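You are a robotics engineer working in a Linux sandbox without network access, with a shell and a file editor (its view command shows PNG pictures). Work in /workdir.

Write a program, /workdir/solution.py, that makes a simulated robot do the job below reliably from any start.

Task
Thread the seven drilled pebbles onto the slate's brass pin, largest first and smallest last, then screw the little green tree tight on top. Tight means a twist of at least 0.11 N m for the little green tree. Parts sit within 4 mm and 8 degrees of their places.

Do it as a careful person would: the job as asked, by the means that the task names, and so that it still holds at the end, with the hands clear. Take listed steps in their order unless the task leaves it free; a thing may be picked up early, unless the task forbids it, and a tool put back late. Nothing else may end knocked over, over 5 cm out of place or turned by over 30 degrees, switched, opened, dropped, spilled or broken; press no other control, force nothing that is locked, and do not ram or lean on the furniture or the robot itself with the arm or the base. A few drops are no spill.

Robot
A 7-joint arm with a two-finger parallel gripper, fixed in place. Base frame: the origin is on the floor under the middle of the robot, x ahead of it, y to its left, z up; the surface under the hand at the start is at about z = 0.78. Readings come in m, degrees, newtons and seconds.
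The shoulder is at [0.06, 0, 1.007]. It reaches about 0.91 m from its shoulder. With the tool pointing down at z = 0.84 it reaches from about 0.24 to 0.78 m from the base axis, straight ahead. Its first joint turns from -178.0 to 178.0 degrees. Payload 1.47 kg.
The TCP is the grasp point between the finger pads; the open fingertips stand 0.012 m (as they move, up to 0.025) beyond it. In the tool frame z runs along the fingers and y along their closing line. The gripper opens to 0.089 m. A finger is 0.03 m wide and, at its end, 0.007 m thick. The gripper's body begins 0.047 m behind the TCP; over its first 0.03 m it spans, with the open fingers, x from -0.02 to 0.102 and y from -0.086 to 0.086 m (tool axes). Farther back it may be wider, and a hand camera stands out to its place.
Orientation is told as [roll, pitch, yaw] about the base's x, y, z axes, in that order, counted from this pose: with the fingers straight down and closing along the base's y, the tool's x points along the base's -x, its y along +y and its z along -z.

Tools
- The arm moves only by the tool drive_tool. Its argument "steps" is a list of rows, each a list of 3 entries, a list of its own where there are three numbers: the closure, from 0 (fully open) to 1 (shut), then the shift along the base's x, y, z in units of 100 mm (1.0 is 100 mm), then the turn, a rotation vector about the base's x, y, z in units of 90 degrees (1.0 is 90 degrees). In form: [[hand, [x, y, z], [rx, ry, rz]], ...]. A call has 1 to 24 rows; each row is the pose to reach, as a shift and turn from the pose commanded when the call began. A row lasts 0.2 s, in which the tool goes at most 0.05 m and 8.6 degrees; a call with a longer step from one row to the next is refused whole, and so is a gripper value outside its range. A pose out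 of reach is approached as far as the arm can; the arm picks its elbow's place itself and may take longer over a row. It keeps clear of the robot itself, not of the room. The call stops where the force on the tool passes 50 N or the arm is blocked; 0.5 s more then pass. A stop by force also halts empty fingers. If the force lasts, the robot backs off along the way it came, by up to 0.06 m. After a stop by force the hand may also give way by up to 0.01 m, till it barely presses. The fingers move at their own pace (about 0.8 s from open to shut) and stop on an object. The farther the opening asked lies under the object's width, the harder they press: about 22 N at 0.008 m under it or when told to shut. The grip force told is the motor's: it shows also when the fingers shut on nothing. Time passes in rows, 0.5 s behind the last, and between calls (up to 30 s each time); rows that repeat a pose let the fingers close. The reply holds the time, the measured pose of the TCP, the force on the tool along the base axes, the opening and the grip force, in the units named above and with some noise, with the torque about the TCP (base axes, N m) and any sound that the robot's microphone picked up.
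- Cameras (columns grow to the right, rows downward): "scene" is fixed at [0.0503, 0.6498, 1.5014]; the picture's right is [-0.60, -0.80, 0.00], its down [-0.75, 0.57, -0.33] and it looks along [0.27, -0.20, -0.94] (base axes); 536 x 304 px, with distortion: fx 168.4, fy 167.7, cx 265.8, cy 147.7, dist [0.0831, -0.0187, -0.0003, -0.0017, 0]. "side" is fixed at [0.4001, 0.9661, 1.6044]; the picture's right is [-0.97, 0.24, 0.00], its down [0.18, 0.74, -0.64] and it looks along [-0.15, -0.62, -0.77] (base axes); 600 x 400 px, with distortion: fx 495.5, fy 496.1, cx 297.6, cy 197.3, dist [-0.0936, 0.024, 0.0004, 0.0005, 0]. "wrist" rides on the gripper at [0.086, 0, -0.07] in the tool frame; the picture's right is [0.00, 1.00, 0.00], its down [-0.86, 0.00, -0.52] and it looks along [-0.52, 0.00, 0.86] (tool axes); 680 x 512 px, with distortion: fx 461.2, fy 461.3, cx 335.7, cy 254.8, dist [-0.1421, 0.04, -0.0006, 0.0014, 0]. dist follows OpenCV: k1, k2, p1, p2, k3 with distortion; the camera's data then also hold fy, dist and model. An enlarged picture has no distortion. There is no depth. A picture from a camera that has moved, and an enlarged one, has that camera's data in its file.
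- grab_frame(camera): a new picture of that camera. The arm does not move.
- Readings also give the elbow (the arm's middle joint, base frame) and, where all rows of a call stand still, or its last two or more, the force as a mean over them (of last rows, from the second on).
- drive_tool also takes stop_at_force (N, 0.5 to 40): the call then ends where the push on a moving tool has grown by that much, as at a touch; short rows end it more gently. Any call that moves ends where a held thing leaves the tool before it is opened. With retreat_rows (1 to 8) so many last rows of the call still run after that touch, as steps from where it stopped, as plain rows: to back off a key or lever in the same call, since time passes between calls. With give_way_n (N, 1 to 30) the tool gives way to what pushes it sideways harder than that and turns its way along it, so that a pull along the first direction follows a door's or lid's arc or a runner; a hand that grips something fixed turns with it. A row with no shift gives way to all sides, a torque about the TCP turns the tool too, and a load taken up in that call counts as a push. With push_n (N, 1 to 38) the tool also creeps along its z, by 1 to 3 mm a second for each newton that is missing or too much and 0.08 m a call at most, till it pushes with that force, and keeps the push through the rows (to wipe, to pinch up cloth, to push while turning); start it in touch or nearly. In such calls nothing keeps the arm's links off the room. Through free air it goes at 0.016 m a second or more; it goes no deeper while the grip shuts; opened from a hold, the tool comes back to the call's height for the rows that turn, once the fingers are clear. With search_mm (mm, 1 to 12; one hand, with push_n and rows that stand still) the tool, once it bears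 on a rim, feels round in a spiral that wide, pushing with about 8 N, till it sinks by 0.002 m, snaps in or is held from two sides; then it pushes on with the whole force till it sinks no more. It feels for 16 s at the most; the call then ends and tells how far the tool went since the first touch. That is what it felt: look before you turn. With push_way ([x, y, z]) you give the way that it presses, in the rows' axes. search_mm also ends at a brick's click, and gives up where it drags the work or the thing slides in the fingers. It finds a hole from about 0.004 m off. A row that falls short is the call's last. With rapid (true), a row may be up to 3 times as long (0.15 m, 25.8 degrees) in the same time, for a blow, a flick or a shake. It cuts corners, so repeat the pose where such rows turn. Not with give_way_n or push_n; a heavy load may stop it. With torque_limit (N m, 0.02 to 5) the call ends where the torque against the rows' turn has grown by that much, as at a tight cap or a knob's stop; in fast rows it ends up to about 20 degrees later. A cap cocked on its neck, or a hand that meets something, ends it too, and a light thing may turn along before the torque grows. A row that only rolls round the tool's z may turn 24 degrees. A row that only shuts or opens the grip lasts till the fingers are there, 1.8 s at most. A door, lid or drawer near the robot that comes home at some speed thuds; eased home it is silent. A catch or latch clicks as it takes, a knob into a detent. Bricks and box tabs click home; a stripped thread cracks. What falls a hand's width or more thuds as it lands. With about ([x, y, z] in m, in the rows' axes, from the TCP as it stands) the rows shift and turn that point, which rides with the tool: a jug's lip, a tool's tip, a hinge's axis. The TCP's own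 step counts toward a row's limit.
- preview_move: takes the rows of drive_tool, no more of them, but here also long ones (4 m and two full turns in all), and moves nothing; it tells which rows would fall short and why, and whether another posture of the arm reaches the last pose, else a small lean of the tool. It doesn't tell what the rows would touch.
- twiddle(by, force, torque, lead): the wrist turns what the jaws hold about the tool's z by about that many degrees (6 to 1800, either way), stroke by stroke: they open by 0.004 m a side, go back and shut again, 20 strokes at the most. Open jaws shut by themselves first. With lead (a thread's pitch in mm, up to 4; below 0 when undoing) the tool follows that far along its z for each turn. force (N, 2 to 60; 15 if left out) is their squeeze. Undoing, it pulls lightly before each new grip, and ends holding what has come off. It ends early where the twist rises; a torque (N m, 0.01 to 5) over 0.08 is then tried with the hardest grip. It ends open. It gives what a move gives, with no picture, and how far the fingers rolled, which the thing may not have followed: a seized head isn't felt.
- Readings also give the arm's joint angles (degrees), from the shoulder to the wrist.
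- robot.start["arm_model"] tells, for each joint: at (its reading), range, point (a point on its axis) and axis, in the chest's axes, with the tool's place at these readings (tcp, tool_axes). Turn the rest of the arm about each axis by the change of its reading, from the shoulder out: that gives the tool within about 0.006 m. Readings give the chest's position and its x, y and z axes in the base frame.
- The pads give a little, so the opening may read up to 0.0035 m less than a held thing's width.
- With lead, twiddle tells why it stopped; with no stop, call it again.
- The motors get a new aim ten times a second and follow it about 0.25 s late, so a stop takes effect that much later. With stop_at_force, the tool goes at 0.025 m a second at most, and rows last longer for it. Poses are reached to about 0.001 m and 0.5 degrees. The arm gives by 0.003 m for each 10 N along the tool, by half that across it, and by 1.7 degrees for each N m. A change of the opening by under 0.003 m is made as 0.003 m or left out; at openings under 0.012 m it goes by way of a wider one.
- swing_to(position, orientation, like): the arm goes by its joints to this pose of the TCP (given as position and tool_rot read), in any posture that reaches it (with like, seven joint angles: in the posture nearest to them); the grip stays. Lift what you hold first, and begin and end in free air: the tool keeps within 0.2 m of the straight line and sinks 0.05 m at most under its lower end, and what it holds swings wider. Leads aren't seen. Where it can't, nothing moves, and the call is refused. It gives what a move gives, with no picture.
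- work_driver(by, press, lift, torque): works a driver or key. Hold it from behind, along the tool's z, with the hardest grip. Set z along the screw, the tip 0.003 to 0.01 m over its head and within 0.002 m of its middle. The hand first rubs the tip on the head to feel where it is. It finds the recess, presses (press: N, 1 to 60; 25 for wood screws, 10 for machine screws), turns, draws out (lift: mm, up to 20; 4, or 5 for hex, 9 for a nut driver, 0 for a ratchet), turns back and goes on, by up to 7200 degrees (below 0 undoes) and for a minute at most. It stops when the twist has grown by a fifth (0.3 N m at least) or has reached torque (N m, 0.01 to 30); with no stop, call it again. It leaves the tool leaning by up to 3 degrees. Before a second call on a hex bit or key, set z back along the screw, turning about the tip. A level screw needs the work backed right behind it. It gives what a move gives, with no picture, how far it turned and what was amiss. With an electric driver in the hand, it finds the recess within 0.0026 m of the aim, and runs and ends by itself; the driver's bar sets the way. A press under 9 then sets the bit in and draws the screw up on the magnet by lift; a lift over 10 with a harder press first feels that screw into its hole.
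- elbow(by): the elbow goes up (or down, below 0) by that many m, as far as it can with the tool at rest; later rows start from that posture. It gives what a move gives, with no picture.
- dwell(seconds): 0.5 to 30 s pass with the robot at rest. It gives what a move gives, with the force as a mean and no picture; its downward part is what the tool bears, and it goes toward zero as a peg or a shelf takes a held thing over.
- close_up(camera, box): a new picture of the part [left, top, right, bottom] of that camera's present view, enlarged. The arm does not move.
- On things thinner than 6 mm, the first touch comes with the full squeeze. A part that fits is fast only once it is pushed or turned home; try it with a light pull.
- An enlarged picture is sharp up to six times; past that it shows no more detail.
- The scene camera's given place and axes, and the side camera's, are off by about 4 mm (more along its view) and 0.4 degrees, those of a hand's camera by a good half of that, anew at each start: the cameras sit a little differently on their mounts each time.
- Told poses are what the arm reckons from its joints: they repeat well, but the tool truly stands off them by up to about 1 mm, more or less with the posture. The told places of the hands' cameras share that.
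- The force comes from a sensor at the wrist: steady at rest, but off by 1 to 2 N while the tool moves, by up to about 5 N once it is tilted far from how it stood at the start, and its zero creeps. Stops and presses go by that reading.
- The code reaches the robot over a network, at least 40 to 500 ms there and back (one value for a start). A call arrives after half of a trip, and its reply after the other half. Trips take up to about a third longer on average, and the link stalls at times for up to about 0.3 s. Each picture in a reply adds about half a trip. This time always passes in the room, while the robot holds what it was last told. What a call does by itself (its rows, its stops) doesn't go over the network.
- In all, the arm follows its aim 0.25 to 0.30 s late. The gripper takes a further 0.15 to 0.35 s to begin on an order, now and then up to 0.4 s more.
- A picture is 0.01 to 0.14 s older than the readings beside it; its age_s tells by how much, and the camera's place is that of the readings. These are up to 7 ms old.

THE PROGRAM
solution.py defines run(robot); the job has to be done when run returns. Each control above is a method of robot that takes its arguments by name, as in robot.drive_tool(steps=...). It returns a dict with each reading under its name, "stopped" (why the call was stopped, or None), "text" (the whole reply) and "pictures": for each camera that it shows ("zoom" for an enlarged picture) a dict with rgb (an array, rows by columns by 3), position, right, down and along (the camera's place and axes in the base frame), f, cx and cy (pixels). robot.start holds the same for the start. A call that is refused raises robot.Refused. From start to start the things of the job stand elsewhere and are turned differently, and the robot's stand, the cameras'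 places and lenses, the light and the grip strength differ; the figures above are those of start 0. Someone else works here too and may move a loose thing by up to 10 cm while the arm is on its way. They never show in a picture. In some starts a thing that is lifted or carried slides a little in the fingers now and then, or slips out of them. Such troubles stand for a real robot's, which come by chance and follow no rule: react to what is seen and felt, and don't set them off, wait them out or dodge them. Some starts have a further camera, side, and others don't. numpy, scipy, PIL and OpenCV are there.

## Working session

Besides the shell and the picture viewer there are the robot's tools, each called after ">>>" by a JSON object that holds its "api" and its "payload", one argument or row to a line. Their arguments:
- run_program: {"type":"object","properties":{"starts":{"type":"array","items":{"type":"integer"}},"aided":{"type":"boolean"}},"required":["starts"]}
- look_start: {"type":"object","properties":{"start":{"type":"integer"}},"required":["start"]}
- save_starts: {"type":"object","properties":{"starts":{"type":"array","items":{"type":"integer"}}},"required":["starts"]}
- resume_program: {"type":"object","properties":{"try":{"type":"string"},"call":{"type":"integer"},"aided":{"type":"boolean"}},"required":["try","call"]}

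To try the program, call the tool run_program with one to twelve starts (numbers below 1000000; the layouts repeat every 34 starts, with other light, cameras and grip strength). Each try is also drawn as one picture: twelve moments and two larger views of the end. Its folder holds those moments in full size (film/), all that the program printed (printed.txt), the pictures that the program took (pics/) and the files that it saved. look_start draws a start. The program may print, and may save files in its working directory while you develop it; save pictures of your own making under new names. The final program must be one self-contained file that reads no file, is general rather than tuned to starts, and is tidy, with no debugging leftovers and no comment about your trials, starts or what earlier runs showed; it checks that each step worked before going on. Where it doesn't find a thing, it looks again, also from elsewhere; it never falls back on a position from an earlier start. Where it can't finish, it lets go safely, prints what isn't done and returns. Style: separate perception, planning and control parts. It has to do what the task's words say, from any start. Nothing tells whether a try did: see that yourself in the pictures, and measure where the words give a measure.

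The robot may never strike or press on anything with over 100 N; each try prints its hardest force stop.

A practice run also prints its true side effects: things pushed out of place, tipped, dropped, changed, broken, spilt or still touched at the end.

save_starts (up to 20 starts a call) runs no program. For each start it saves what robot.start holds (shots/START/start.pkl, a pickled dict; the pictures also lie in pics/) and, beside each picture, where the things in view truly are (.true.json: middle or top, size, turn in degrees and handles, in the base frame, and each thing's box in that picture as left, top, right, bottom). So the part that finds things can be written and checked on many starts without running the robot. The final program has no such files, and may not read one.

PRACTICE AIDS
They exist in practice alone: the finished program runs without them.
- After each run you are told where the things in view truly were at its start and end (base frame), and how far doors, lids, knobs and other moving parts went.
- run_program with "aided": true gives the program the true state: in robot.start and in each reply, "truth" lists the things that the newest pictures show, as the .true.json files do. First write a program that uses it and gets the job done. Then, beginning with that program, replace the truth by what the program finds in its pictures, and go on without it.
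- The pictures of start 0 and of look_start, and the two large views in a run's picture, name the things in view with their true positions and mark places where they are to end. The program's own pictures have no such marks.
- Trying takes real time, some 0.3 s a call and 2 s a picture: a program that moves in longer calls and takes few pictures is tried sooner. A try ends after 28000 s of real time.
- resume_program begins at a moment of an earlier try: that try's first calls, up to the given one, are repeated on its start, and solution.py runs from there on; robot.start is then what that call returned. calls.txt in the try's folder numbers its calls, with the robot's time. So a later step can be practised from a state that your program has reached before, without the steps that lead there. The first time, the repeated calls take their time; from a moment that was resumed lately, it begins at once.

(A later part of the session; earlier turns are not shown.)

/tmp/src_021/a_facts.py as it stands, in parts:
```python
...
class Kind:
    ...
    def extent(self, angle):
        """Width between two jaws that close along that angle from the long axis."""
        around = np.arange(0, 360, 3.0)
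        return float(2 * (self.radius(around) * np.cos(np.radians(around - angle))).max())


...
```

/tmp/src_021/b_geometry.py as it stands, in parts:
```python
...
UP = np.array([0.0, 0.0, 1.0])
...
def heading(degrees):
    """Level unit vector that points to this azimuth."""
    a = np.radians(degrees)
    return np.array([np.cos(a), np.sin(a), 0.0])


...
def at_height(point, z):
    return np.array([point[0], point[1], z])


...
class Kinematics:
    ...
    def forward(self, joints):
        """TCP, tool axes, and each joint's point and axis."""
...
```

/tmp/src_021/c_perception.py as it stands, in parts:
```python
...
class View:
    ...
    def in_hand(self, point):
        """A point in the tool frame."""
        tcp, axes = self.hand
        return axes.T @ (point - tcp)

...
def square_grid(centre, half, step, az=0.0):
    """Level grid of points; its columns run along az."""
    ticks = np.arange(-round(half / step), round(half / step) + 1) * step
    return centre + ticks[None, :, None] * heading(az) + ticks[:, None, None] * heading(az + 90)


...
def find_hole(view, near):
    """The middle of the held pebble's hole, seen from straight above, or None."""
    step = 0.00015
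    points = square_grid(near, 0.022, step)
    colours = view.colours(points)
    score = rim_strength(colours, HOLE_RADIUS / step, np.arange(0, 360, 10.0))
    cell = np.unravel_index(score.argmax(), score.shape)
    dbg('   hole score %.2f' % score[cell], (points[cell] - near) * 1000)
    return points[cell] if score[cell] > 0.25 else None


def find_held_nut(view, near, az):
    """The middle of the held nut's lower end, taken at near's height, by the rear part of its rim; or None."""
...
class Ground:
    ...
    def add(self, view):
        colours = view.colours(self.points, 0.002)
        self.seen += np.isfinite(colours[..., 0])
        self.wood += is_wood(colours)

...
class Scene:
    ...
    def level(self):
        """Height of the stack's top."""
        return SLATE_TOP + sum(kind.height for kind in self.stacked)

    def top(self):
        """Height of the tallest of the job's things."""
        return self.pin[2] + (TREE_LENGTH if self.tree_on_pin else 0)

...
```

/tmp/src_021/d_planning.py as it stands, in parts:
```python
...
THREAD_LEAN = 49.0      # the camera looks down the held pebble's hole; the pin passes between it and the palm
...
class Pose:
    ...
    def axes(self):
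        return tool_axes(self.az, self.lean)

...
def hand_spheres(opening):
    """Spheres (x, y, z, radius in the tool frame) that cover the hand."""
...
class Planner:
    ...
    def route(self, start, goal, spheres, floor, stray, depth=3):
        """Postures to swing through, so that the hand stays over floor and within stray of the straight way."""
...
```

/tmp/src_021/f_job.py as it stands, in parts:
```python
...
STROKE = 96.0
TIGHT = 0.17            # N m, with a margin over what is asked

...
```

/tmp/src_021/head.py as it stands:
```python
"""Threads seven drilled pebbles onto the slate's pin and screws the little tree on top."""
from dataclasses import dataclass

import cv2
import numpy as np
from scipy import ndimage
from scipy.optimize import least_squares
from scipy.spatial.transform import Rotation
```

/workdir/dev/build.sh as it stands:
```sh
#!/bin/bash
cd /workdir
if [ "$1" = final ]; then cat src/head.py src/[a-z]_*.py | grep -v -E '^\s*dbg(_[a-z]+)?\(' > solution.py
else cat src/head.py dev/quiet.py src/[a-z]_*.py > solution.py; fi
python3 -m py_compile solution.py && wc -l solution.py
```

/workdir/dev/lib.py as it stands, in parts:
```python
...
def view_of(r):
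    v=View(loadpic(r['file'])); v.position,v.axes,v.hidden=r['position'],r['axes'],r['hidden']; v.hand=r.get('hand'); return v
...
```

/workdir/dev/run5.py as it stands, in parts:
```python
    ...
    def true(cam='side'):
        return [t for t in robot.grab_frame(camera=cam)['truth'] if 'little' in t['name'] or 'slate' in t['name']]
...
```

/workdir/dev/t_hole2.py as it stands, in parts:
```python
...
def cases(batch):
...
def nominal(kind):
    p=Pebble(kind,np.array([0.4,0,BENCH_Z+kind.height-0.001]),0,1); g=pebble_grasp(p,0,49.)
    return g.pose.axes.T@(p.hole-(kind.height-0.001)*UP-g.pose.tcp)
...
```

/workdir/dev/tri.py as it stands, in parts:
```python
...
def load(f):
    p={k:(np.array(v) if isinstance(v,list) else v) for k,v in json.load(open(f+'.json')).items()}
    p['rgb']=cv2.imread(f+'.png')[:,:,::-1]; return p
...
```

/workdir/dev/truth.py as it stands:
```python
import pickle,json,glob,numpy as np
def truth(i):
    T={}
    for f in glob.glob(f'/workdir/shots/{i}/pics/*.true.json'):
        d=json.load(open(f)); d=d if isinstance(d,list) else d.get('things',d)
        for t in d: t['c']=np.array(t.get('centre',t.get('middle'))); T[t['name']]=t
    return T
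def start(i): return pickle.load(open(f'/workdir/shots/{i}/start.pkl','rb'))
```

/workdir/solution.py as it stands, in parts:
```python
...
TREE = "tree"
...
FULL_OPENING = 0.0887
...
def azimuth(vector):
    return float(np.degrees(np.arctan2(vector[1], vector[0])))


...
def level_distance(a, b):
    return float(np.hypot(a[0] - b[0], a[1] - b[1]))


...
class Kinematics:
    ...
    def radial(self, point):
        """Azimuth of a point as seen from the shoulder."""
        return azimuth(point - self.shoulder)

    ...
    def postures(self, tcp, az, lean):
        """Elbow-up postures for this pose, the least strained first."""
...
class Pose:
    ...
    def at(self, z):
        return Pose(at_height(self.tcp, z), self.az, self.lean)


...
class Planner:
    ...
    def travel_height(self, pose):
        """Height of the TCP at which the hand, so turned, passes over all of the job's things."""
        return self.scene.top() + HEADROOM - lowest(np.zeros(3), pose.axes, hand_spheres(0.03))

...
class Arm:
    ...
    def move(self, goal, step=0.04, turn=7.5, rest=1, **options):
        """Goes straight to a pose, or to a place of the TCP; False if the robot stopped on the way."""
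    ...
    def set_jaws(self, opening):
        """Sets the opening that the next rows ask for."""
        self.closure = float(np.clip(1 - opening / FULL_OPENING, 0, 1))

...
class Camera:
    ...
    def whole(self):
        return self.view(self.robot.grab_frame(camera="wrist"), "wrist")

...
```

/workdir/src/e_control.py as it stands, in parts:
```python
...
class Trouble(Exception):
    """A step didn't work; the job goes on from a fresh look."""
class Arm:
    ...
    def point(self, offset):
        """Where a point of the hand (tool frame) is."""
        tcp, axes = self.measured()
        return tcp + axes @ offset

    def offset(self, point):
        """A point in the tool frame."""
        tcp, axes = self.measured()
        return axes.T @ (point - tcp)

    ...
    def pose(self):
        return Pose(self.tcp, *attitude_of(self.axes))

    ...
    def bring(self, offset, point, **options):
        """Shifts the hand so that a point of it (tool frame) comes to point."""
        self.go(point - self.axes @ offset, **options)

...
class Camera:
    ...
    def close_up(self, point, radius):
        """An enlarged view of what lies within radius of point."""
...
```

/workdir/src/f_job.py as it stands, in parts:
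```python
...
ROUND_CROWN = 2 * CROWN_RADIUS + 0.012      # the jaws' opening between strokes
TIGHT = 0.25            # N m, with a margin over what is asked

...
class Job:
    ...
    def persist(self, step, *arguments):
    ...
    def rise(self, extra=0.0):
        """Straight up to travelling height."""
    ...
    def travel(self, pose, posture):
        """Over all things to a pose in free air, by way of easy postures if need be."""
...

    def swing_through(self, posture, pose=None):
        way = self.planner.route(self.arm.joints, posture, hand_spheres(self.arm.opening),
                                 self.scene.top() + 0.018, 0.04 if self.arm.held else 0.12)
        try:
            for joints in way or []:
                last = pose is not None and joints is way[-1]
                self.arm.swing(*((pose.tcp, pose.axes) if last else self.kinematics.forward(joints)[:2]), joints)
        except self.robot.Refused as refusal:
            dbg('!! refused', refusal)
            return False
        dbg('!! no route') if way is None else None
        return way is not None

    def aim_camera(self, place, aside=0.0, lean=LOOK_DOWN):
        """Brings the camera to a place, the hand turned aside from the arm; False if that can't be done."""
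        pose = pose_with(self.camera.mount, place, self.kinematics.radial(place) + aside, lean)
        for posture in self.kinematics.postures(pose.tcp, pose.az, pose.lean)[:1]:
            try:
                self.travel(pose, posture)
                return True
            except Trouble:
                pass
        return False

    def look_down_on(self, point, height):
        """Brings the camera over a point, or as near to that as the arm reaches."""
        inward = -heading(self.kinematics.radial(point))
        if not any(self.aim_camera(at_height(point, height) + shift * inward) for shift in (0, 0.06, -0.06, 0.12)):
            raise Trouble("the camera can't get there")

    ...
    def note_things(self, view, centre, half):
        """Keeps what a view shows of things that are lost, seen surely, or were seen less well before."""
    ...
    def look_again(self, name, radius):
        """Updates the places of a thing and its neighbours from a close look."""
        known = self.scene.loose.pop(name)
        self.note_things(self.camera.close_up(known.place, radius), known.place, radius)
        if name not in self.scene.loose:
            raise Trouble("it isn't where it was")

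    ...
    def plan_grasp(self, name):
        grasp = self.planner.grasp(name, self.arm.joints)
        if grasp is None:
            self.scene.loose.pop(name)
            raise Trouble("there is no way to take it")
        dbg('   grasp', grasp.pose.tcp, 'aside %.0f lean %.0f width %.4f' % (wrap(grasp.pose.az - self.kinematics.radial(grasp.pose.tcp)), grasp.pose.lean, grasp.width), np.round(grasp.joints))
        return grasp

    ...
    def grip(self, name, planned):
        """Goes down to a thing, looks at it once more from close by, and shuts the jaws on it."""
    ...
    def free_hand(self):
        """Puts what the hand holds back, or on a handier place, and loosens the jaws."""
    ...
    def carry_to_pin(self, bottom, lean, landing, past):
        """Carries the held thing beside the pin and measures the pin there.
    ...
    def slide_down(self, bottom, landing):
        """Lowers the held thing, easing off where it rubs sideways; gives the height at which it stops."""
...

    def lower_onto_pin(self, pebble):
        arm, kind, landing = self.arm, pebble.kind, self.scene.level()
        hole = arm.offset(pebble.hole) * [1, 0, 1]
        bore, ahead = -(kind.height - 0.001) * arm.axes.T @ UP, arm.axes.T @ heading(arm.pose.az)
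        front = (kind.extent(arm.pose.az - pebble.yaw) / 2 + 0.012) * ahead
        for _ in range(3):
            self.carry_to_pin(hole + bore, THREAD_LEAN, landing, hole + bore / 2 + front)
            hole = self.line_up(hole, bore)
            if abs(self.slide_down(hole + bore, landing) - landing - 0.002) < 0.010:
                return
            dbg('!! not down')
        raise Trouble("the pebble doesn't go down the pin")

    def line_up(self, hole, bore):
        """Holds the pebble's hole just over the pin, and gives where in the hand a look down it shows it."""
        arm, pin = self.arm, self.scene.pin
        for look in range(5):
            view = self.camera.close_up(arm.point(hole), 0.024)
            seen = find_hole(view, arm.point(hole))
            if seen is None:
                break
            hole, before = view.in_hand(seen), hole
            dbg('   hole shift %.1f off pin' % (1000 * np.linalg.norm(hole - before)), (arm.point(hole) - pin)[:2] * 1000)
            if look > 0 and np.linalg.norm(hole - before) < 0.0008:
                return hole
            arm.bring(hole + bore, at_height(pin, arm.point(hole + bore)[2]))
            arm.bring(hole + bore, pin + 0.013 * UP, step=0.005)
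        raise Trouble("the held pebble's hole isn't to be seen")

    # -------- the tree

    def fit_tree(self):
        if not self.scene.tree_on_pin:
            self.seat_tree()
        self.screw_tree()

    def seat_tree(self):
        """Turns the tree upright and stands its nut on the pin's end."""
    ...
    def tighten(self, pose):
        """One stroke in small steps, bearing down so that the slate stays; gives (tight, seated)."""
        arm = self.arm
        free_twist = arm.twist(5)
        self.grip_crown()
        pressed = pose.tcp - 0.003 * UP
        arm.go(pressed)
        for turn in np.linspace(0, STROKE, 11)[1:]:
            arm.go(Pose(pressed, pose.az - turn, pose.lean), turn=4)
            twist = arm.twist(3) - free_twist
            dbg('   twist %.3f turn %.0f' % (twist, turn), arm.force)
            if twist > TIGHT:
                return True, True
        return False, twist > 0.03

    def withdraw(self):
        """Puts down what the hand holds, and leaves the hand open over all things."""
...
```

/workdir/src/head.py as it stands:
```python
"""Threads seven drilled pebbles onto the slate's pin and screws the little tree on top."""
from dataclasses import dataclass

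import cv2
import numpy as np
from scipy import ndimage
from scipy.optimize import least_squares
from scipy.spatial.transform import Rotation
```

View /workdir/dev/a.jpg

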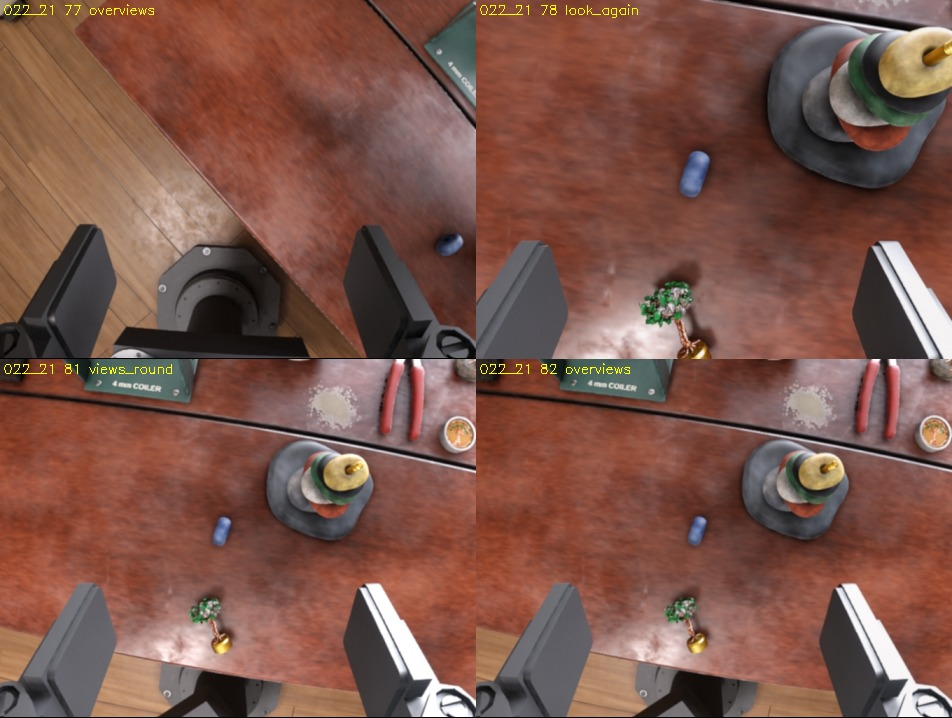

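View /workdir/runs/022_start21/film.png

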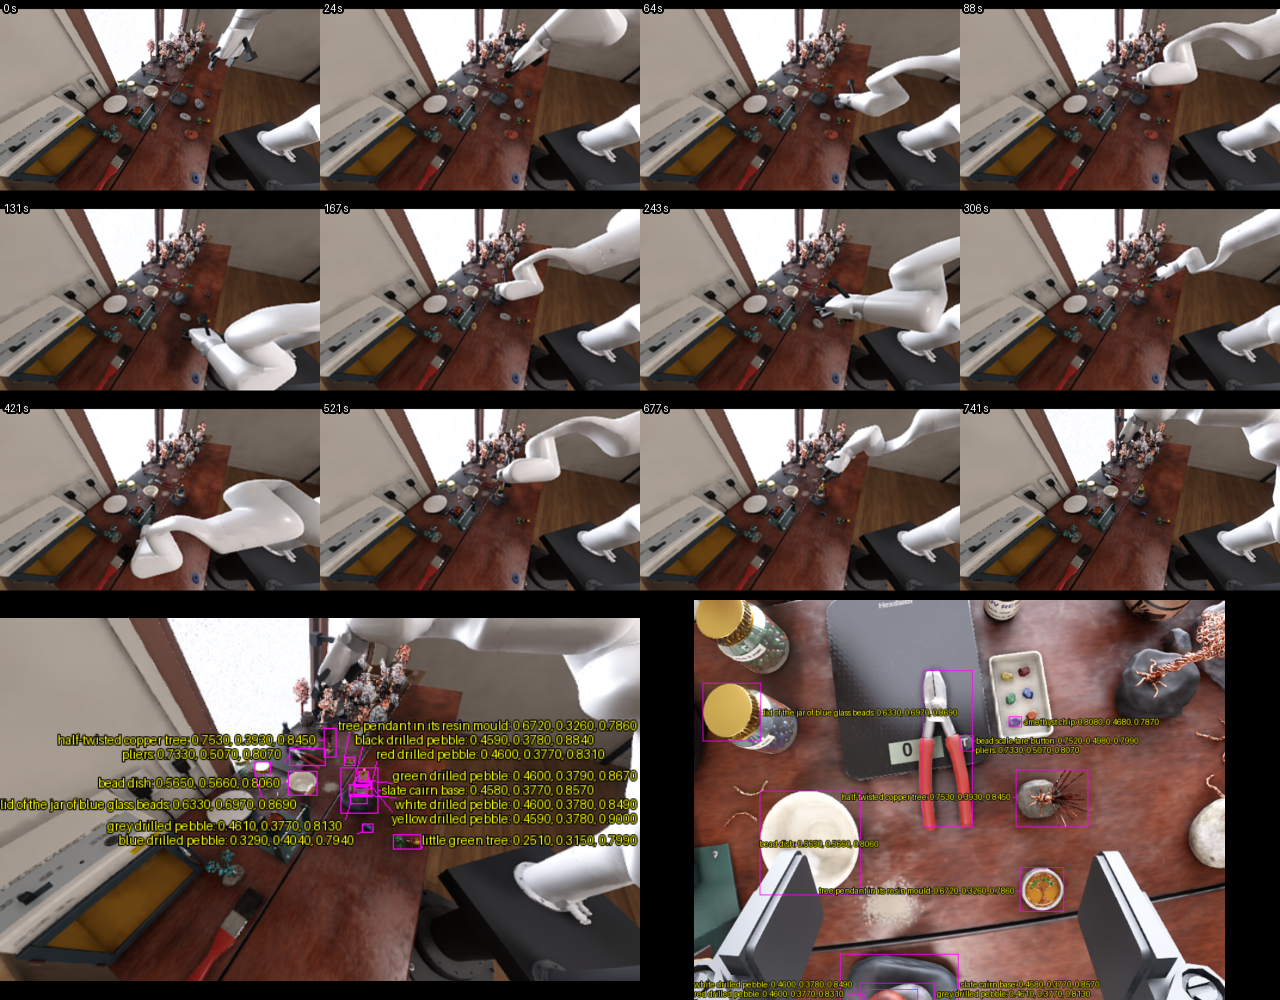

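```bash
cd /workdir && cp -r src src_022 && python3 - <<'E'
import re
def sub(f,a,b):
    s=open(f).read(); assert s.count(a)==1,(f,a,s.count(a)); open(f,'w').write(s.replace(a,b))
P='src/c_perception.py'; J='src/f_job.py'; D='src/d_planning.py'
sub(P,'''    """The middle of the held pebble's hole, seen from straight above, or None."""
    step = 0.00015
    points = square_grid(near, 0.022, step)
''','''    """The middle of the lower end of the held pebble's hole, seen from straight above, or None."""
    step, chamfer = 0.00012, 0.002 * UP
    points = square_grid(near + chamfer, 0.018, step)
''')
sub(P,"    return points[cell] if score[cell] > 0.25 else None\n\n\ndef find_held_nut","    return points[cell] - chamfer if score[cell] > 0.5 else None\n\n\ndef find_held_nut")
s=open(J).read()
a=s.index('    def lower_onto_pin'); b=s.index('    # -------- the tree')
s=s[:a]+'''    def lower_onto_pin(self, pebble):
        arm, kind, landing = self.arm, pebble.kind, self.scene.level()
        bottom = arm.offset(at_height(pebble.hole, pebble.floor)) * [1, 0, 1]
        front = (kind.extent(arm.pose.az - pebble.yaw) / 2 + 0.012) * heading(arm.pose.az) + kind.height / 2 * UP
        front = arm.axes.T @ front
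        for _ in range(3):
            self.carry_to_pin(bottom, THREAD_LEAN, landing, bottom + front)
            bottom = self.line_up(bottom)
            if abs(self.slide_down(bottom, landing) - landing - 0.002) < 0.010:
                return
            dbg('!! not down')
        raise Trouble("the pebble doesn't go down the pin")

    def line_up(self, bottom):
        """Holds the hole's lower end just over the pin, and gives where in the hand a look down it shows it."""
        arm, pin = self.arm, self.scene.pin
        for look in range(5):
            view = self.camera.close_up(arm.point(bottom), 0.024)
            seen = find_hole(view, arm.point(bottom))
            if seen is None:
                break
            bottom, before = view.in_hand(seen), bottom
            dbg('   hole shift %.1f off pin' % (1000 * np.linalg.norm(bottom - before)), (arm.point(bottom) - pin)[:2] * 1000)
            if look > 0 and np.linalg.norm(bottom - before) < 0.0013:
                return bottom
            arm.bring(bottom, at_height(pin, arm.point(bottom)[2]))
            arm.bring(bottom, pin + 0.013 * UP, step=0.005)
        raise Trouble("the held pebble's hole isn't to be seen")

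'''+s[b:]
a=s.index('    def swing_through'); b=s.index('    def aim_camera')
s=s[:a]+'''    def swing_through(self, posture, pose=None):
        way = self.planner.route(self.arm.joints, posture, hand_spheres(self.arm.opening),
                                 self.scene.top() + 0.018, 0.04 if self.arm.held else 0.12)
        dbg('!! no route' if way is None else '   route %d' % len(way))
        return way is not None and all(self.swing(joints, pose if joints is way[-1] else None) for joints in way)

    def swing(self, joints, pose=None, halvings=4):
        """To a posture, in shorter swings where the robot refuses a long one; False if it refuses those too."""
        try:
            self.arm.swing(*((pose.tcp, pose.axes) if pose else self.kinematics.forward(joints)[:2]), joints)
            return True
        except self.robot.Refused:
            dbg('!! refused', halvings)
            return (halvings > 0 and self.swing((self.arm.joints + joints) / 2, None, halvings - 1)
                    and self.swing(joints, pose, halvings - 1))

'''+s[b:]
s=s.replace("TIGHT = 0.25 ","TIGHT = 0.17 ").replace("pressed = pose.tcp - 0.003 * UP","pressed = pose.tcp - 0.004 * UP")
open(J,'w').write(s)
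E
cat > dev/t_hole3.py <<'E'
exec(open('/workdir/dev/t_hole2.py').read().split("if __name__")[0])
import builtins
sc=[]
def dbg(*a): sc.append(float(a[0].split()[-1]))
rows=[]
for s,i,kind,first,r in cases('022'):
    v=view_of(r); near=v.hand[0]+v.hand[1]@nominal(kind)
    p=find_hole(v,near); q=None if p is None else v.in_hand(p)
    d=0 if first or q is None or prev is None else np.linalg.norm(q-prev)*1000
    prev=q; rows.append((sc[-1],s,i,kind.name,round(d,2)))
print(sorted(rows)[:30]); print(sorted(rows,key=lambda r:-r[4])[:20]); print(len(rows))
E
time python3 dev/t_hole3.py; python3 -c "
import json;print(json.dumps(json.load(open('/workdir/shots/0/pics/000_wrist.true.json')))[:1200])"
```

```text
[(0.38, '17', 45, 'green', 0), (0.39, '17', 40, 'green', 0), (0.4, '17', 47, 'green', 0), (0.41, '17', 46, 'green', 0), (0.44, '17', 43, 'green', 0), (0.44, '17', 44, 'green', 0), (0.5, '21', 105, 'blue', np.float64(1.03)), (0.51, '21', 102, 'blue', np.float64(21.97)), (0.51, '21', 104, 'blue', np.float64(0.99)), (0.51, '21', 108, 'blue', np.float64(0.34)), (0.51, '21', 109, 'blue', np.float64(8.66)), (0.52, '17', 41, 'green', 0), (0.52, '21', 98, 'blue', np.float64(19.33)), (0.52, '21', 99, 'blue', np.float64(1.75)), (0.52, '21', 103, 'blue', np.float64(21.24)), (0.53, '21', 101, 'blue', 0), (0.53, '21', 107, 'blue', 0), (0.57, '21', 97, 'blue', 0), (0.65, '1', 39, 'white', 0), (0.65, '25', 36, 'white', 0), (0.65, '26', 32, 'green', 0), (0.65, '3', 19, 'grey', np.float64(1.09)), (0.65, '3', 61, 'grey', np.float64(0.12)), (0.66, '2', 13, 'grey', 0), (0.66, '3', 63, 'grey', np.float64(0.97)), (0.66, '3', 117, 'grey', np.float64(0.99)), (0.67, '3', 17, 'grey', np.float64(0.38)), (0.67, '3', 52, 'grey', np.float64(0.43)), (0.67, '3', 119, 'grey', np.float64(0.6)), (0.68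, '1', 26, 'grey', 0)]
[(0.51, '21', 102, 'blue', np.float64(21.97)), (0.52, '21', 103, 'blue', np.float64(21.24)), (0.52, '21', 98, 'blue', np.float64(19.33)), (0.51, '21', 109, 'blue', np.float64(8.66)), (0.52, '21', 99, 'blue', np.float64(1.75)), (0.65, '3', 19, 'grey', np.float64(1.09)), (0.74, '3', 20, 'grey', np.float64(1.09)), (0.5, '21', 105, 'blue', np.float64(1.03)), (0.51, '21', 104, 'blue', np.float64(0.99)), (0.66, '3', 117, 'grey', np.float64(0.99)), (0.66, '3', 63, 'grey', np.float64(0.97)), (0.76, '3', 64, 'grey', np.float64(0.97)), (0.68, '3', 85, 'grey', np.float64(0.84)), (0.73, '3', 86, 'grey', np.float64(0.73)), (0.7, '3', 97, 'grey', np.float64(0.73)), (0.68, '3', 116, 'grey', np.float64(0.73)), (0.73, '3', 18, 'grey', np.float64(0.7)), (0.73, '3', 118, 'grey', np.float64(0.7)), (0.71, '3', 29, 'grey', np.float64(0.65)), (0.73, '3', 28, 'grey', np.float64(0.61))]
301
{"time_s": 0.0, "things": [{"name": "slate cairn base", "centre": [0.343, 0.536, 0.857], "size": [0.137, 0.114, 0.155], "yaw": -32.0, "tilt": 0, "foot_top_z": [0.78, 0.935]}, {"name": "grey drilled pebble", "centre": [0.439, 0.32, 0.789], "size": [0.085, 0.056, 0.019], "yaw": 143.0, "tilt": 0, "foot_top_z": [0.78, 0.799], "box": [420, 82, 531, 195]}, {"name": "red drilled pebble", "centre": [0.204, 0.445, 0.789], "size": [0.076, 0.051, 0.018], "yaw": -32.0, "tilt": 0, "foot_top_z": [0.78, 0.798]}, {"name": "white drilled pebble", "centre": [0.05, 0.635, 0.789], "size": [0.066, 0.047, 0.018], "yaw": 159.0, "tilt": 0, "foot_top_z": [0.78, 0.798]}, {"name": "green drilled pebble", "centre": [0.482, 0.444, 0.788], "size": [0.057, 0.042, 0.017], "yaw": -79.0, "tilt": 0, "foot_top_z": [0.78, 0.797], "box": [579, 171, 654, 226]}, {"name": "black drilled pebble", "centre": [0.562, 0.309, 0.788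], "size": [0.05, 0.037, 0.017], "yaw": 27.0, "tilt": 0, "foot_top_z": [0.78, 0.797], "box": [413, 256, 462, 308]}, {"name": "yellow drilled pebble", "centre": [0.176, 0.53, 0.788], "size": [0.042, 0.032, 0.016], "yaw": 52.0, "tilt": 0, "foot_top_z": [0.78, 0.796]}, {"name": "blue drilled pebble", "ce
real	0m30.813s
user	0m29.188s
sys	0m1.660s
```

```bash
cd /workdir && sed -i 's/return points\[cell\] - chamfer if score\[cell\] > 0.5 else None/return points[cell] - chamfer if score[cell] > 0.57 else None/' src/c_perception.py && cat > dev/drop.py <<'E'


def tname(n): return 'little green tree' if n == TREE else n + ' drilled pebble'
def run(robot):
    job = Job(robot); arm, scene = job.arm, job.scene
    job.persist(job.survey); job.persist(job.calibrate)
    rng = np.random.default_rng(int(abs(scene.pin[0]) * 1e5))
    names = ['blue', 'yellow', 'black', 'green', 'white', 'red', 'grey', TREE]
    dead = set()
    def look(name, p):
        job.look_down_on(p, 1.2); job.camera.whole()
        return _truth.get(tname(name))
    for rnd in range(3):
        for name in names:
            if name in dead or name not in scene.loose: continue
            try:
                job.free_hand()
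                job.look_down_on(scene.loose[name].place, 1.1); job.look_again(name, 0.13)
                g = job.plan_grasp(name); job.grip(name, g); src = scene.loose.pop(name).place
                job.rise()
                share = rng.uniform(0.0, 1.0); p = at_height(src + share * (scene.pin - src), 1.0)
                if level_distance(p, scene.pin) < 0.03: p = p + 0.04 * heading(azimuth(src - scene.pin))
                way = heading(azimuth(scene.pin - src))
                lean = rng.uniform(-10, 70) if name == TREE else g.pose.lean + rng.uniform(-50, 15)
                pose = Pose(p - 0.03 * way, job.kinematics.radial(p) + rng.choice([-40, 40]), lean)
                pose = pose.at(max(1.0, job.planner.travel_height(pose)))
                job.travel(pose, job.kinematics.postures(pose.tcp, pose.az, pose.lean)[0])
                arm.held = None; arm.set_jaws(FULL_OPENING)
                arm.move(arm.tcp + 0.08 * way, step=0.02, rest=3)
            except (Trouble, robot.Refused, IndexError) as t:
                dbg('!! trouble', t); p = scene.last_seen[name]; share = -1; scene.loose.pop(name, None)
            try:
                job.free_hand(); _truth.pop(tname(name), None)
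                t = look(name, p)
                if t is None: dbg('DROP', name, 'unseen'); dead.add(name); continue
                c = np.array(t['centre'])
                dbg('DROP', name, 'share %.2f' % share, 'went %.3f' % level_distance(c, p), 'from pin %.3f' % level_distance(c, scene.pin), 'z', c[2], 'tilt', t['tilt'], t['size'], t['foot_top_z'], 'view', len(_views))
                job.look_down_on(c, 1.1); v = job.camera.close_up(c, 0.13)
                job.note_things(v, c, 0.13)
                odd = t['foot_top_z'][0] > 0.783 or (t['foot_top_z'][1] > 0.802 if name != TREE else abs(t['tilt'] - 100) > 12)
                if odd:
                    dbg('ODD', name, name in scene.loose and scene.loose[name].score)
                    for s in (-0.07, 0.07):
                        job.look_down_on(c + s * heading(job.kinematics.radial(c) + 90), 1.1); job.camera.close_up(c, 0.13)
                    dead.add(name)
                if name not in scene.loose: dbg('NOTFOUND', name); dead.add(name)
            except (Trouble, robot.Refused) as t:
                dbg('!! trouble', t); dead.add(name)
    job.withdraw()
E
python3 -c "
import sys; sys.path.insert(0,'dev')
from truth import *
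print(truth(0)['little green tree'],truth(5)['little green tree'])"; dev/build.sh && cat dev/drop.py >> solution.py
```

```text
{'name': 'little green tree', 'centre': [0.335, 0.29, 0.799], 'size': [0.044, 0.044, 0.07], 'yaw': 116.0, 'tilt': 80, 'foot_top_z': [0.771, 0.827], 'box': [285, 101, 297, 117], 'c': array([0.335, 0.29 , 0.799])} {'name': 'little green tree', 'centre': [0.489, 0.298, 0.799], 'size': [0.044, 0.044, 0.07], 'yaw': -66.0, 'tilt': 80, 'foot_top_z': [0.771, 0.827], 'box': [365, 171, 389, 187], 'c': array([0.489, 0.298, 0.799])}
1508 solution.py
```

```bash
cd /workdir && sed -i "s/odd = t\['foot_top_z'\]\[0\] > 0.783 or (t\['foot_top_z'\]\[1\] > 0.802 if name != TREE else abs(t\['tilt'\] - 100) > 12)/odd = c[2] > 0.7905 if name != TREE else (c[2] > 0.801 or abs(t['tilt'] - 80) > 4)/" dev/drop.py && grep -n "odd =" dev/drop.py && dev/build.sh && cat dev/drop.py >> solution.py
```

```text
40:                odd = c[2] > 0.7905 if name != TREE else (c[2] > 0.801 or abs(t['tilt'] - 80) > 4)
1508 solution.py
```

>>> {"api": "run_program", "payload": {
  "starts": [0,5,10,21,14,28],
  "aided": true
}}

```text
start 0: the program ran to its end; ended at 672 s after 384 calls; force stops 0; side effects: cairn red was dropped, not set down; cairn green was dropped, not set down; cairn white was dropped, not set down; cairn grey was dropped, not set down; cairn black was dropped, not set down; cairn tree was dropped, not set down; picture: runs/025_start0/film.png
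truly, at the start (base frame, m): slate cairn base middle [0.343, 0.536, 0.857], turned -32.0 degrees; grey drilled pebble middle [0.439, 0.32, 0.789], turned 143.0 degrees; red drilled pebble middle [0.204, 0.445, 0.789], turned -32.0 degrees; white drilled pebble middle [0.05, 0.635, 0.789], turned 159.0 degrees; green drilled pebble middle [0.482, 0.444, 0.788], turned -79.0 degrees; black drilled pebble middle [0.562, 0.309, 0.788], turned 27.0 degrees; yellow drilled pebble middle [0.176, 0.53, 0.788], turned 52.0 degrees; blue drilled pebble middle [0.176, 0.623, 0.788], turned -94.0 degrees; little green tree middle [0.335, 0.29, 0.799], turned 116.0 degrees; tree pendant in its resin mould middle [0.672, 0.396, 0.786], turned -45.0 degrees; pliers middle [0.663, 0.498, 0.788], turned 45.0 degrees
truly, at the end (base frame, m): 
truly, parts that move: bead scale tare button slides from 0 (shut) to 2 (open) mm: -0 at the start, -0 to -0 on the way, -0 at the end; coiler crank turns from 0 (shut) to 360 (open) degrees: 0 at the start, 0 to 0 on the way, 0 at the end; coiler reel turns from 0 (shut) to 360 (open) degrees: 0 at the start, 0 to 0 on the way, 0 at the end; turntable switch slides from 0 (shut) to 16 (open) mm: 0 at the start, 0 to 0 on the way, 0 at the end; curing cabinet door turns from 0 (shut) to 100 (open) degrees: 0 at the start, 0 to 0 on the way, 0 at the end; start key of the curing cabinet slides from 0 (shut) to 2 (open) mm: -0 at the start, -0 to -0 on the way, -0 at the end

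start 5: the program ran to its end; ended at 427 s after 283 calls; force stops 0; side effects: cairn red was dropped, not set down; cairn green was dropped, not set down; cairn grey was dropped, not set down; cairn black was dropped, not set down; cairn white was dropped, not set down; cairn tree was dropped, not set down; picture: runs/025_start5/film.png
truly, at the start (base frame, m): slate cairn base middle [0.528, 0.413, 0.857], turned -44.0 degrees; grey drilled pebble middle [0.569, 0.216, 0.789], turned 162.0 degrees; red drilled pebble middle [0.395, 0.617, 0.789], turned -39.0 degrees; white drilled pebble middle [0.237, 0.526, 0.789], turned -27.0 degrees; green drilled pebble middle [0.702, 0.349, 0.788], turned 146.0 degrees; black drilled pebble middle [0.768, 0.222, 0.788], turned -68.0 degrees; yellow drilled pebble middle [0.345, 0.454, 0.788], turned -32.0 degrees; blue drilled pebble middle [0.332, 0.586, 0.788], turned 144.0 degrees; little green tree middle [0.489, 0.298, 0.799], turned -66.0 degrees
truly, at the end (base frame, m): 
truly, parts that move: coiler crank turns from 0 (shut) to 360 (open) degrees: 0 at the start, 0 to 0 on the way, 0 at the end; coiler reel turns from 0 (shut) to 360 (open) degrees: 0 at the start, 0 to 0 on the way, 0 at the end; turntable switch slides from 0 (shut) to 16 (open) mm: 0 at the start, 0 to 0 on the way, 0 at the end; start key of the curing cabinet slides from 0 (shut) to 2 (open) mm: -0 at the start, -0 to -0 on the way, -0 at the end; curing cabinet door turns from 0 (shut) to 100 (open) degrees: 0 at the start, 0 to 0 on the way, 0 at the end; bead scale tare button slides from 0 (shut) to 2 (open) mm: -0 at the start, -0 to -0 on the way, -0 at the end

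start 10: the program ran to its end; ended at 435 s after 309 calls; force stops 0; side effects: cairn green on the floor; cairn yellow on the floor; cairn green was dropped, not set down; cairn tree was dropped, not set down; cairn white was dropped, not set down; cairn black was dropped, not set down; picture: runs/025_start10/film.png
truly, at the start (base frame, m): slate cairn base middle [0.486, 0.527, 0.857], turned -40.0 degrees; grey drilled pebble middle [0.518, 0.376, 0.789], turned 28.0 degrees; red drilled pebble middle [0.282, 0.626, 0.789], turned -105.0 degrees; white drilled pebble middle [0.145, 0.619, 0.789], turned 16.0 degrees; green drilled pebble middle [0.604, 0.287, 0.788], turned -164.0 degrees; black drilled pebble middle [0.384, 0.419, 0.788], turned -115.0 degrees; yellow drilled pebble middle [0.282, 0.464, 0.788], turned -2.0 degrees; blue drilled pebble middle [0.221, 0.729, 0.788], turned -39.0 degrees; little green tree middle [0.635, 0.392, 0.799], turned -43.0 degrees
truly, at the end (base frame, m): slate cairn base middle [0.487, 0.527, 0.857], turned -40.0 degrees; grey drilled pebble middle [0.519, 0.373, 0.789], turned 27.0 degrees; red drilled pebble middle [0.194, 0.632, 0.789], turned -40.0 degrees; white drilled pebble middle [0.361, 0.388, 0.789], turned 31.0 degrees; green drilled pebble middle [0.225, -0.242, 0.021], turned -146.0 degrees; black drilled pebble middle [0.434, 0.487, 0.8], turned -4.0 degrees; yellow drilled pebble middle [0.221, 0.195, 0.016], turned 77.0 degrees; blue drilled pebble middle [0.438, 0.534, 0.811], turned -163.0 degrees; little green tree middle [0.695, 0.418, 0.816], turned 1.0 degrees; coiler crank middle [0.56, 0.649, 0.899], turned to 0.0 degrees (shut 0.0, open 360.0); coiler reel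 middle [0.549, 0.762, 0.82], turned to 0.0 degrees (shut 0.0, open 360.0); bead dish middle [0.707, 0.637, 0.806], turned -45.0 degrees
truly, parts that move: coiler crank turns from 0 (shut) to 360 (open) degrees: 0 at the start, 0 to 0 on the way, 0 at the end; coiler reel turns from 0 (shut) to 360 (open) degrees: 0 at the start, 0 to 0 on the way, 0 at the end; turntable switch slides from 0 (shut) to 16 (open) mm: 0 at the start, 0 to 0 on the way, 0 at the end; curing cabinet door turns from 0 (shut) to 100 (open) degrees: 0 at the start, 0 to 0 on the way, 0 at the end

start 21: the program ran to its end; ended at 328 s after 173 calls; force stops 0; side effects: cairn black on the floor; cairn blue on the floor; cairn red was dropped, not set down; cairn tree was dropped, not set down; cairn black was dropped, not set down; cairn green was dropped, not set down; picture: runs/025_start21/film.png
truly, at the start (base frame, m): slate cairn base middle [0.458, 0.377, 0.857], turned 119.0 degrees; grey drilled pebble middle [0.377, 0.261, 0.789], turned -19.0 degrees; red drilled pebble middle [0.198, 0.42, 0.789], turned 78.0 degrees; white drilled pebble middle [0.306, 0.402, 0.789], turned -133.0 degrees; green drilled pebble middle [0.571, 0.233, 0.788], turned -110.0 degrees; black drilled pebble middle [0.443, 0.146, 0.788], turned -5.0 degrees; yellow drilled pebble middle [0.3, 0.611, 0.788], turned 160.0 degrees; blue drilled pebble middle [0.032, 0.493, 0.788], turned -35.0 degrees; little green tree middle [0.251, 0.315, 0.799], turned -102.0 degrees; coiler crank middle [0.419, 0.578, 0.899], turned to 0.0 degrees (shut 0.0, open 360.0); tree pendant in its resin mould middle [0.672, 0.326, 0.786], turned -45.0 degrees; pliers middle [0.663,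 0.427, 0.788], turned 45.0 degrees
truly, at the end (base frame, m): 
truly, parts that move: coiler crank turns from 0 (shut) to 360 (open) degrees: 0 at the start, 0 to 0 on the way, 0 at the end; bead scale tare button slides from 0 (shut) to 2 (open) mm: -0 at the start, -0 to -0 on the way, -0 at the end; coiler reel turns from 0 (shut) to 360 (open) degrees: 0 at the start, 0 to 0 on the way, 0 at the end; start key of the curing cabinet slides from 0 (shut) to 2 (open) mm: -0 at the start, -0 to -0 on the way, -0 at the end; turntable switch slides from 0 (shut) to 16 (open) mm: 0 at the start, 0 to 0 on the way, 0 at the end

start 14: the program ran to its end; ended at 367 s after 206 calls; force stops 0; side effects: cairn red on the floor; cairn green on the floor; cairn green was dropped, not set down; cairn black was dropped, not set down; cairn red was dropped, not set down; cairn white was dropped, not set down; picture: runs/025_start14/film.png
truly, at the start (base frame, m): slate cairn base middle [0.288, 0.443, 0.857], turned -29.0 degrees; grey drilled pebble middle [0.528, 0.228, 0.789], turned -100.0 degrees; red drilled pebble middle [0.133, 0.564, 0.789], turned 27.0 degrees; white drilled pebble middle [0.204, 0.695, 0.789], turned 81.0 degrees; green drilled pebble middle [0.368, 0.239, 0.788], turned 117.0 degrees; black drilled pebble middle [0.34, 0.544, 0.788], turned 135.0 degrees; yellow drilled pebble middle [0.411, 0.29, 0.788], turned 141.0 degrees; blue drilled pebble middle [0.263, 0.605, 0.788], turned -154.0 degrees; little green tree middle [0.047, 0.47, 0.799], turned -11.0 degrees
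truly, at the end (base frame, m): 
truly, parts that move: coiler crank turns from 0 (shut) to 360 (open) degrees: 0 at the start, 0 to 0 on the way, 0 at the end; coiler reel turns from 0 (shut) to 360 (open) degrees: 0 at the start, 0 to 0 on the way, 0 at the end; turntable switch slides from 0 (shut) to 16 (open) mm: 0 at the start, 0 to 0 on the way, 0 at the end; bead scale tare button slides from 0 (shut) to 2 (open) mm: -0 at the start, -0 to -0 on the way, -0 at the end

start 28: the program ran to its end; ended at 416 s after 247 calls; force stops 0; side effects: cairn blue on the floor; cairn green was dropped, not set down; cairn white was dropped, not set down; cairn grey was dropped, not set down; cairn red was dropped, not set down; cairn tree was dropped, not set down; picture: runs/025_start28/film.png
truly, at the start (base frame, m): slate cairn base middle [0.293, 0.521, 0.857], turned -142.0 degrees; grey drilled pebble middle [0.292, 0.333, 0.789], turned 28.0 degrees; red drilled pebble middle [0.006, 0.648, 0.789], turned 30.0 degrees; white drilled pebble middle [0.147, 0.703, 0.789], turned -46.0 degrees; green drilled pebble middle [0.533, 0.341, 0.788], turned -180.0 degrees; black drilled pebble middle [0.209, 0.627, 0.788], turned -127.0 degrees; yellow drilled pebble middle [0.163, 0.485, 0.788], turned -164.0 degrees; blue drilled pebble middle [0.077, 0.55, 0.788], turned -63.0 degrees; little green tree middle [0.437, 0.463, 0.799], turned 108.0 degrees; coiler crank middle [0.384, 0.684, 0.899], turned to 0.0 degrees (shut 0.0, open 360.0)
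truly, at the end (base frame, m): slate cairn base middle [0.331, 0.563, 0.857], turned -143.0 degrees; grey drilled pebble middle [0.374, 0.473, 0.789], turned 101.0 degrees; red drilled pebble middle [0.166, 0.62, 0.795], turned 29.0 degrees; white drilled pebble middle [0.217, 0.645, 0.789], turned -98.0 degrees; green drilled pebble middle [0.417, 0.295, 0.788], turned -110.0 degrees; black drilled pebble middle [0.232, 0.576, 0.788], turned 77.0 degrees; yellow drilled pebble middle [0.193, 0.584, 0.788], turned 160.0 degrees; blue drilled pebble middle [0.641, 0.664, 0.014], turned -119.0 degrees; little green tree middle [0.565, 0.528, 0.804], turned -12.0 degrees; coiler crank middle [0.384, 0.684, 0.899], turned to 0.0 degrees (shut 0.0, open 360.0); bead dish middle [0.536, 0.674, 0.806], turned -42.0 degrees; pliers middle [0.628, 0.533, 0.788], turned 45.0 degrees; tree pendant in its resin mould middle [0.636, 0.431, 0.786], turned -45.0 degrees; coiler reel middle [0.373, 0.797, 0.82], turned to 0.0 degrees (shut 0.0, open 360.0); half-twisted copper tree middle [0.718, 0.498, 0.845], turned -45.0 degrees
truly, parts that move: coiler crank turns from 0 (shut) to 360 (open) degrees: 0 at the start, 0 to 0 on the way, 0 at the end; coiler reel turns from 0 (shut) to 360 (open) degrees: 0 at the start, 0 to 0 on the way, 0 at the end; turntable switch slides from 0 (shut) to 16 (open) mm: 0 at the start, 0 to 0 on the way, 0 at the end; start key of the curing cabinet slides from 0 (shut) to 2 (open) mm: -0 at the start, -0 to -0 on the way, -0 at the end; bead scale tare button slides from 0 (shut) to 2 (open) mm: -0 at the start, -0 to -0 on the way, -0 at the end
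```

```bash
cd /workdir && for d in runs/025_start*; do echo "-- $d"; grep -E '^(DROP|ODD|NOTFOUND|!! tr)' $d/log.txt | cut -c1-130; done
```

```text
-- runs/025_start0
DROP blue share 0.67 went 0.229 from pin 0.289 z 0.788 tilt 0 [0.035, 0.027, 0.016] [0.78, 0.796] view 15
DROP yellow share 0.67 went 0.194 from pin 0.243 z 0.788 tilt 180 [0.042, 0.032, 0.016] [0.78, 0.796] view 19
DROP black share 0.85 went 0.117 from pin 0.147 z 0.788 tilt 0 [0.05, 0.037, 0.017] [0.78, 0.797] view 23
DROP green share 0.15 went 0.008 from pin 0.147 z 0.788 tilt 0 [0.057, 0.042, 0.017] [0.78, 0.797] view 27
DROP white share 0.12 went 0.143 from pin 0.197 z 0.789 tilt 0 [0.066, 0.047, 0.018] [0.78, 0.798] view 31
DROP red share 0.17 went 0.013 from pin 0.129 z 0.789 tilt 0 [0.076, 0.051, 0.018] [0.78, 0.798] view 35
DROP grey share 0.47 went 0.059 from pin 0.180 z 0.789 tilt 0 [0.085, 0.056, 0.019] [0.78, 0.799] view 39
DROP tree share 0.21 went 0.274 from pin 0.412 z 0.799 tilt 80 [0.044, 0.044, 0.07] [0.764, 0.834] view 43
DROP blue share 0.27 went 0.241 from pin 0.452 z 0.788 tilt 180 [0.035, 0.027, 0.016] [0.78, 0.796] view 47
!! trouble it slipped out of the fingers
DROP yellow share -1.00 went 0.019 from pin 0.263 z 0.788 tilt 180 [0.042, 0.032, 0.016] [0.78, 0.796] view 51
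DROP black share 0.96 went 0.021 from pin 0.025 z 0.812 tilt 1 [0.05, 0.037, 0.017] [0.803, 0.821] view 55
ODD black 0.12986869644069365
DROP green share 0.10 went 0.026 from pin 0.128 z 0.788 tilt 0 [0.057, 0.042, 0.017] [0.78, 0.797] view 61
DROP white unseen
DROP red unseen
DROP grey share 0.98 went 0.139 from pin 0.182 z 0.789 tilt 0 [0.085, 0.056, 0.019] [0.78, 0.799] view 71
DROP tree share 0.17 went 0.067 from pin 0.341 z 0.815 tilt 180 [0.044, 0.044, 0.07] [0.78, 0.85] view 75
ODD tree False
NOTFOUND tree
DROP blue share 0.01 went 0.075 from pin 0.377 z 0.788 tilt 0 [0.035, 0.027, 0.016] [0.78, 0.796] view 81
DROP yellow unseen
DROP green unseen
DROP grey unseen
-- runs/025_start10
!! trouble list index out of range
DROP blue share -1.00 went 0.001 from pin 0.332 z 0.788 tilt 0 [0.035, 0.027, 0.016] [0.78, 0.796] view 17
DROP yellow share 0.98 went 0.119 from pin 0.127 z 0.788 tilt 0 [0.042, 0.032, 0.016] [0.78, 0.796] view 21
DROP black share 0.84 went 0.024 from pin 0.087 z 0.788 tilt 180 [0.05, 0.037, 0.017] [0.78, 0.797] view 25
DROP green share 0.23 went 0.683 from pin 0.813 z 0.021 tilt 90 [0.057, 0.042, 0.017] [0.0, 0.042] view 29
!! trouble the camera can't get there
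DROP white unseen
DROP red unseen
!! trouble there is no way to take it
DROP grey unseen
DROP tree unseen
DROP blue unseen
DROP yellow unseen
DROP black share 0.96 went 0.021 from pin 0.064 z 0.8 tilt 47 [0.05, 0.037, 0.017] [0.772, 0.828] view 49
ODD black False
NOTFOUND black
-- runs/025_start14
DROP blue share 0.21 went 0.008 from pin 0.124 z 0.788 tilt 180 [0.035, 0.027, 0.016] [0.78, 0.796] view 15
DROP yellow share 0.53 went 0.201 from pin 0.177 z 0.788 tilt 0 [0.042, 0.032, 0.016] [0.78, 0.796] view 19
DROP black share 0.50 went 0.257 from pin 0.229 z 0.788 tilt 180 [0.05, 0.037, 0.017] [0.78, 0.797] view 23
DROP green unseen
DROP white unseen
DROP red unseen
!! trouble it slipped out of the fingers
DROP grey unseen
!! trouble it slipped out of the fingers
DROP tree unseen
DROP blue unseen
DROP yellow unseen
DROP black unseen
-- runs/025_start21
DROP blue share 0.02 went 0.618 from pin 0.350 z 0.014 tilt 90 [0.035, 0.027, 0.016] [-0.001, 0.028] view 15
NOTFOUND blue
!! trouble it slipped out of the fingers
DROP yellow share -1.00 went 0.054 from pin 0.266 z 0.788 tilt 0 [0.042, 0.032, 0.016] [0.78, 0.796] view 19
DROP black unseen
DROP green unseen
!! trouble it lies otherwise than thought
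DROP white unseen
DROP red unseen
DROP grey unseen
DROP tree unseen
DROP yellow unseen
-- runs/025_start28
!! trouble: the pin isn't where it was
DROP blue share 0.57 went 0.094 from pin 0.157 z 0.788 tilt 0 [0.035, 0.027, 0.016] [0.78, 0.796] view 19
DROP yellow share 0.36 went 0.082 from pin 0.135 z 0.792 tilt 27 [0.042, 0.032, 0.016] [0.778, 0.807] view 23
ODD yellow 0.35988291441440684
DROP black unseen
DROP green unseen
DROP white unseen
DROP red share 0.54 went 0.024 from pin 0.175 z 0.795 tilt 15 [0.076, 0.051, 0.018] [0.775, 0.815] view 38
ODD red 0.2082252135678904
DROP grey share 0.34 went 0.017 from pin 0.172 z 0.789 tilt 0 [0.085, 0.056, 0.019] [0.78, 0.799] view 44
!! trouble it isn't where it was
DROP tree share -1.00 went 0.135 from pin 0.182 z 0.799 tilt 80 [0.044, 0.044, 0.07] [0.77, 0.828] view 47
DROP blue share 0.16 went 0.448 from pin 0.324 z 0.014 tilt 90 [0.035, 0.027, 0.016] [-0.001, 0.029] view 51
NOTFOUND blue
DROP grey share 0.76 went 0.171 from pin 0.201 z 0.789 tilt 180 [0.085, 0.056, 0.019] [0.78, 0.799] view 55
DROP tree share 0.63 went 0.172 from pin 0.236 z 0.804 tilt 94 [0.044, 0.044, 0.07] [0.773, 0.836] view 59
ODD tree 0.9383429884910583
DROP grey share 0.79 went 0.059 from pin 0.101 z 0.789 tilt 180 [0.085, 0.056, 0.019] [0.78, 0.799] view 65
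-- runs/025_start5
!! trouble it lies otherwise than thought
DROP blue share -1.00 went 0.002 from pin 0.262 z 0.788 tilt 0 [0.035, 0.027, 0.016] [0.78, 0.796] view 13
DROP yellow share 0.33 went 0.451 from pin 0.505 z 0.054 tilt 0 [0.042, 0.032, 0.016] [0.046, 0.062] view 17
!! trouble the camera can't get there
DROP black unseen
DROP green unseen
DROP white unseen
DROP red unseen
DROP grey unseen
DROP tree unseen
DROP blue unseen
```

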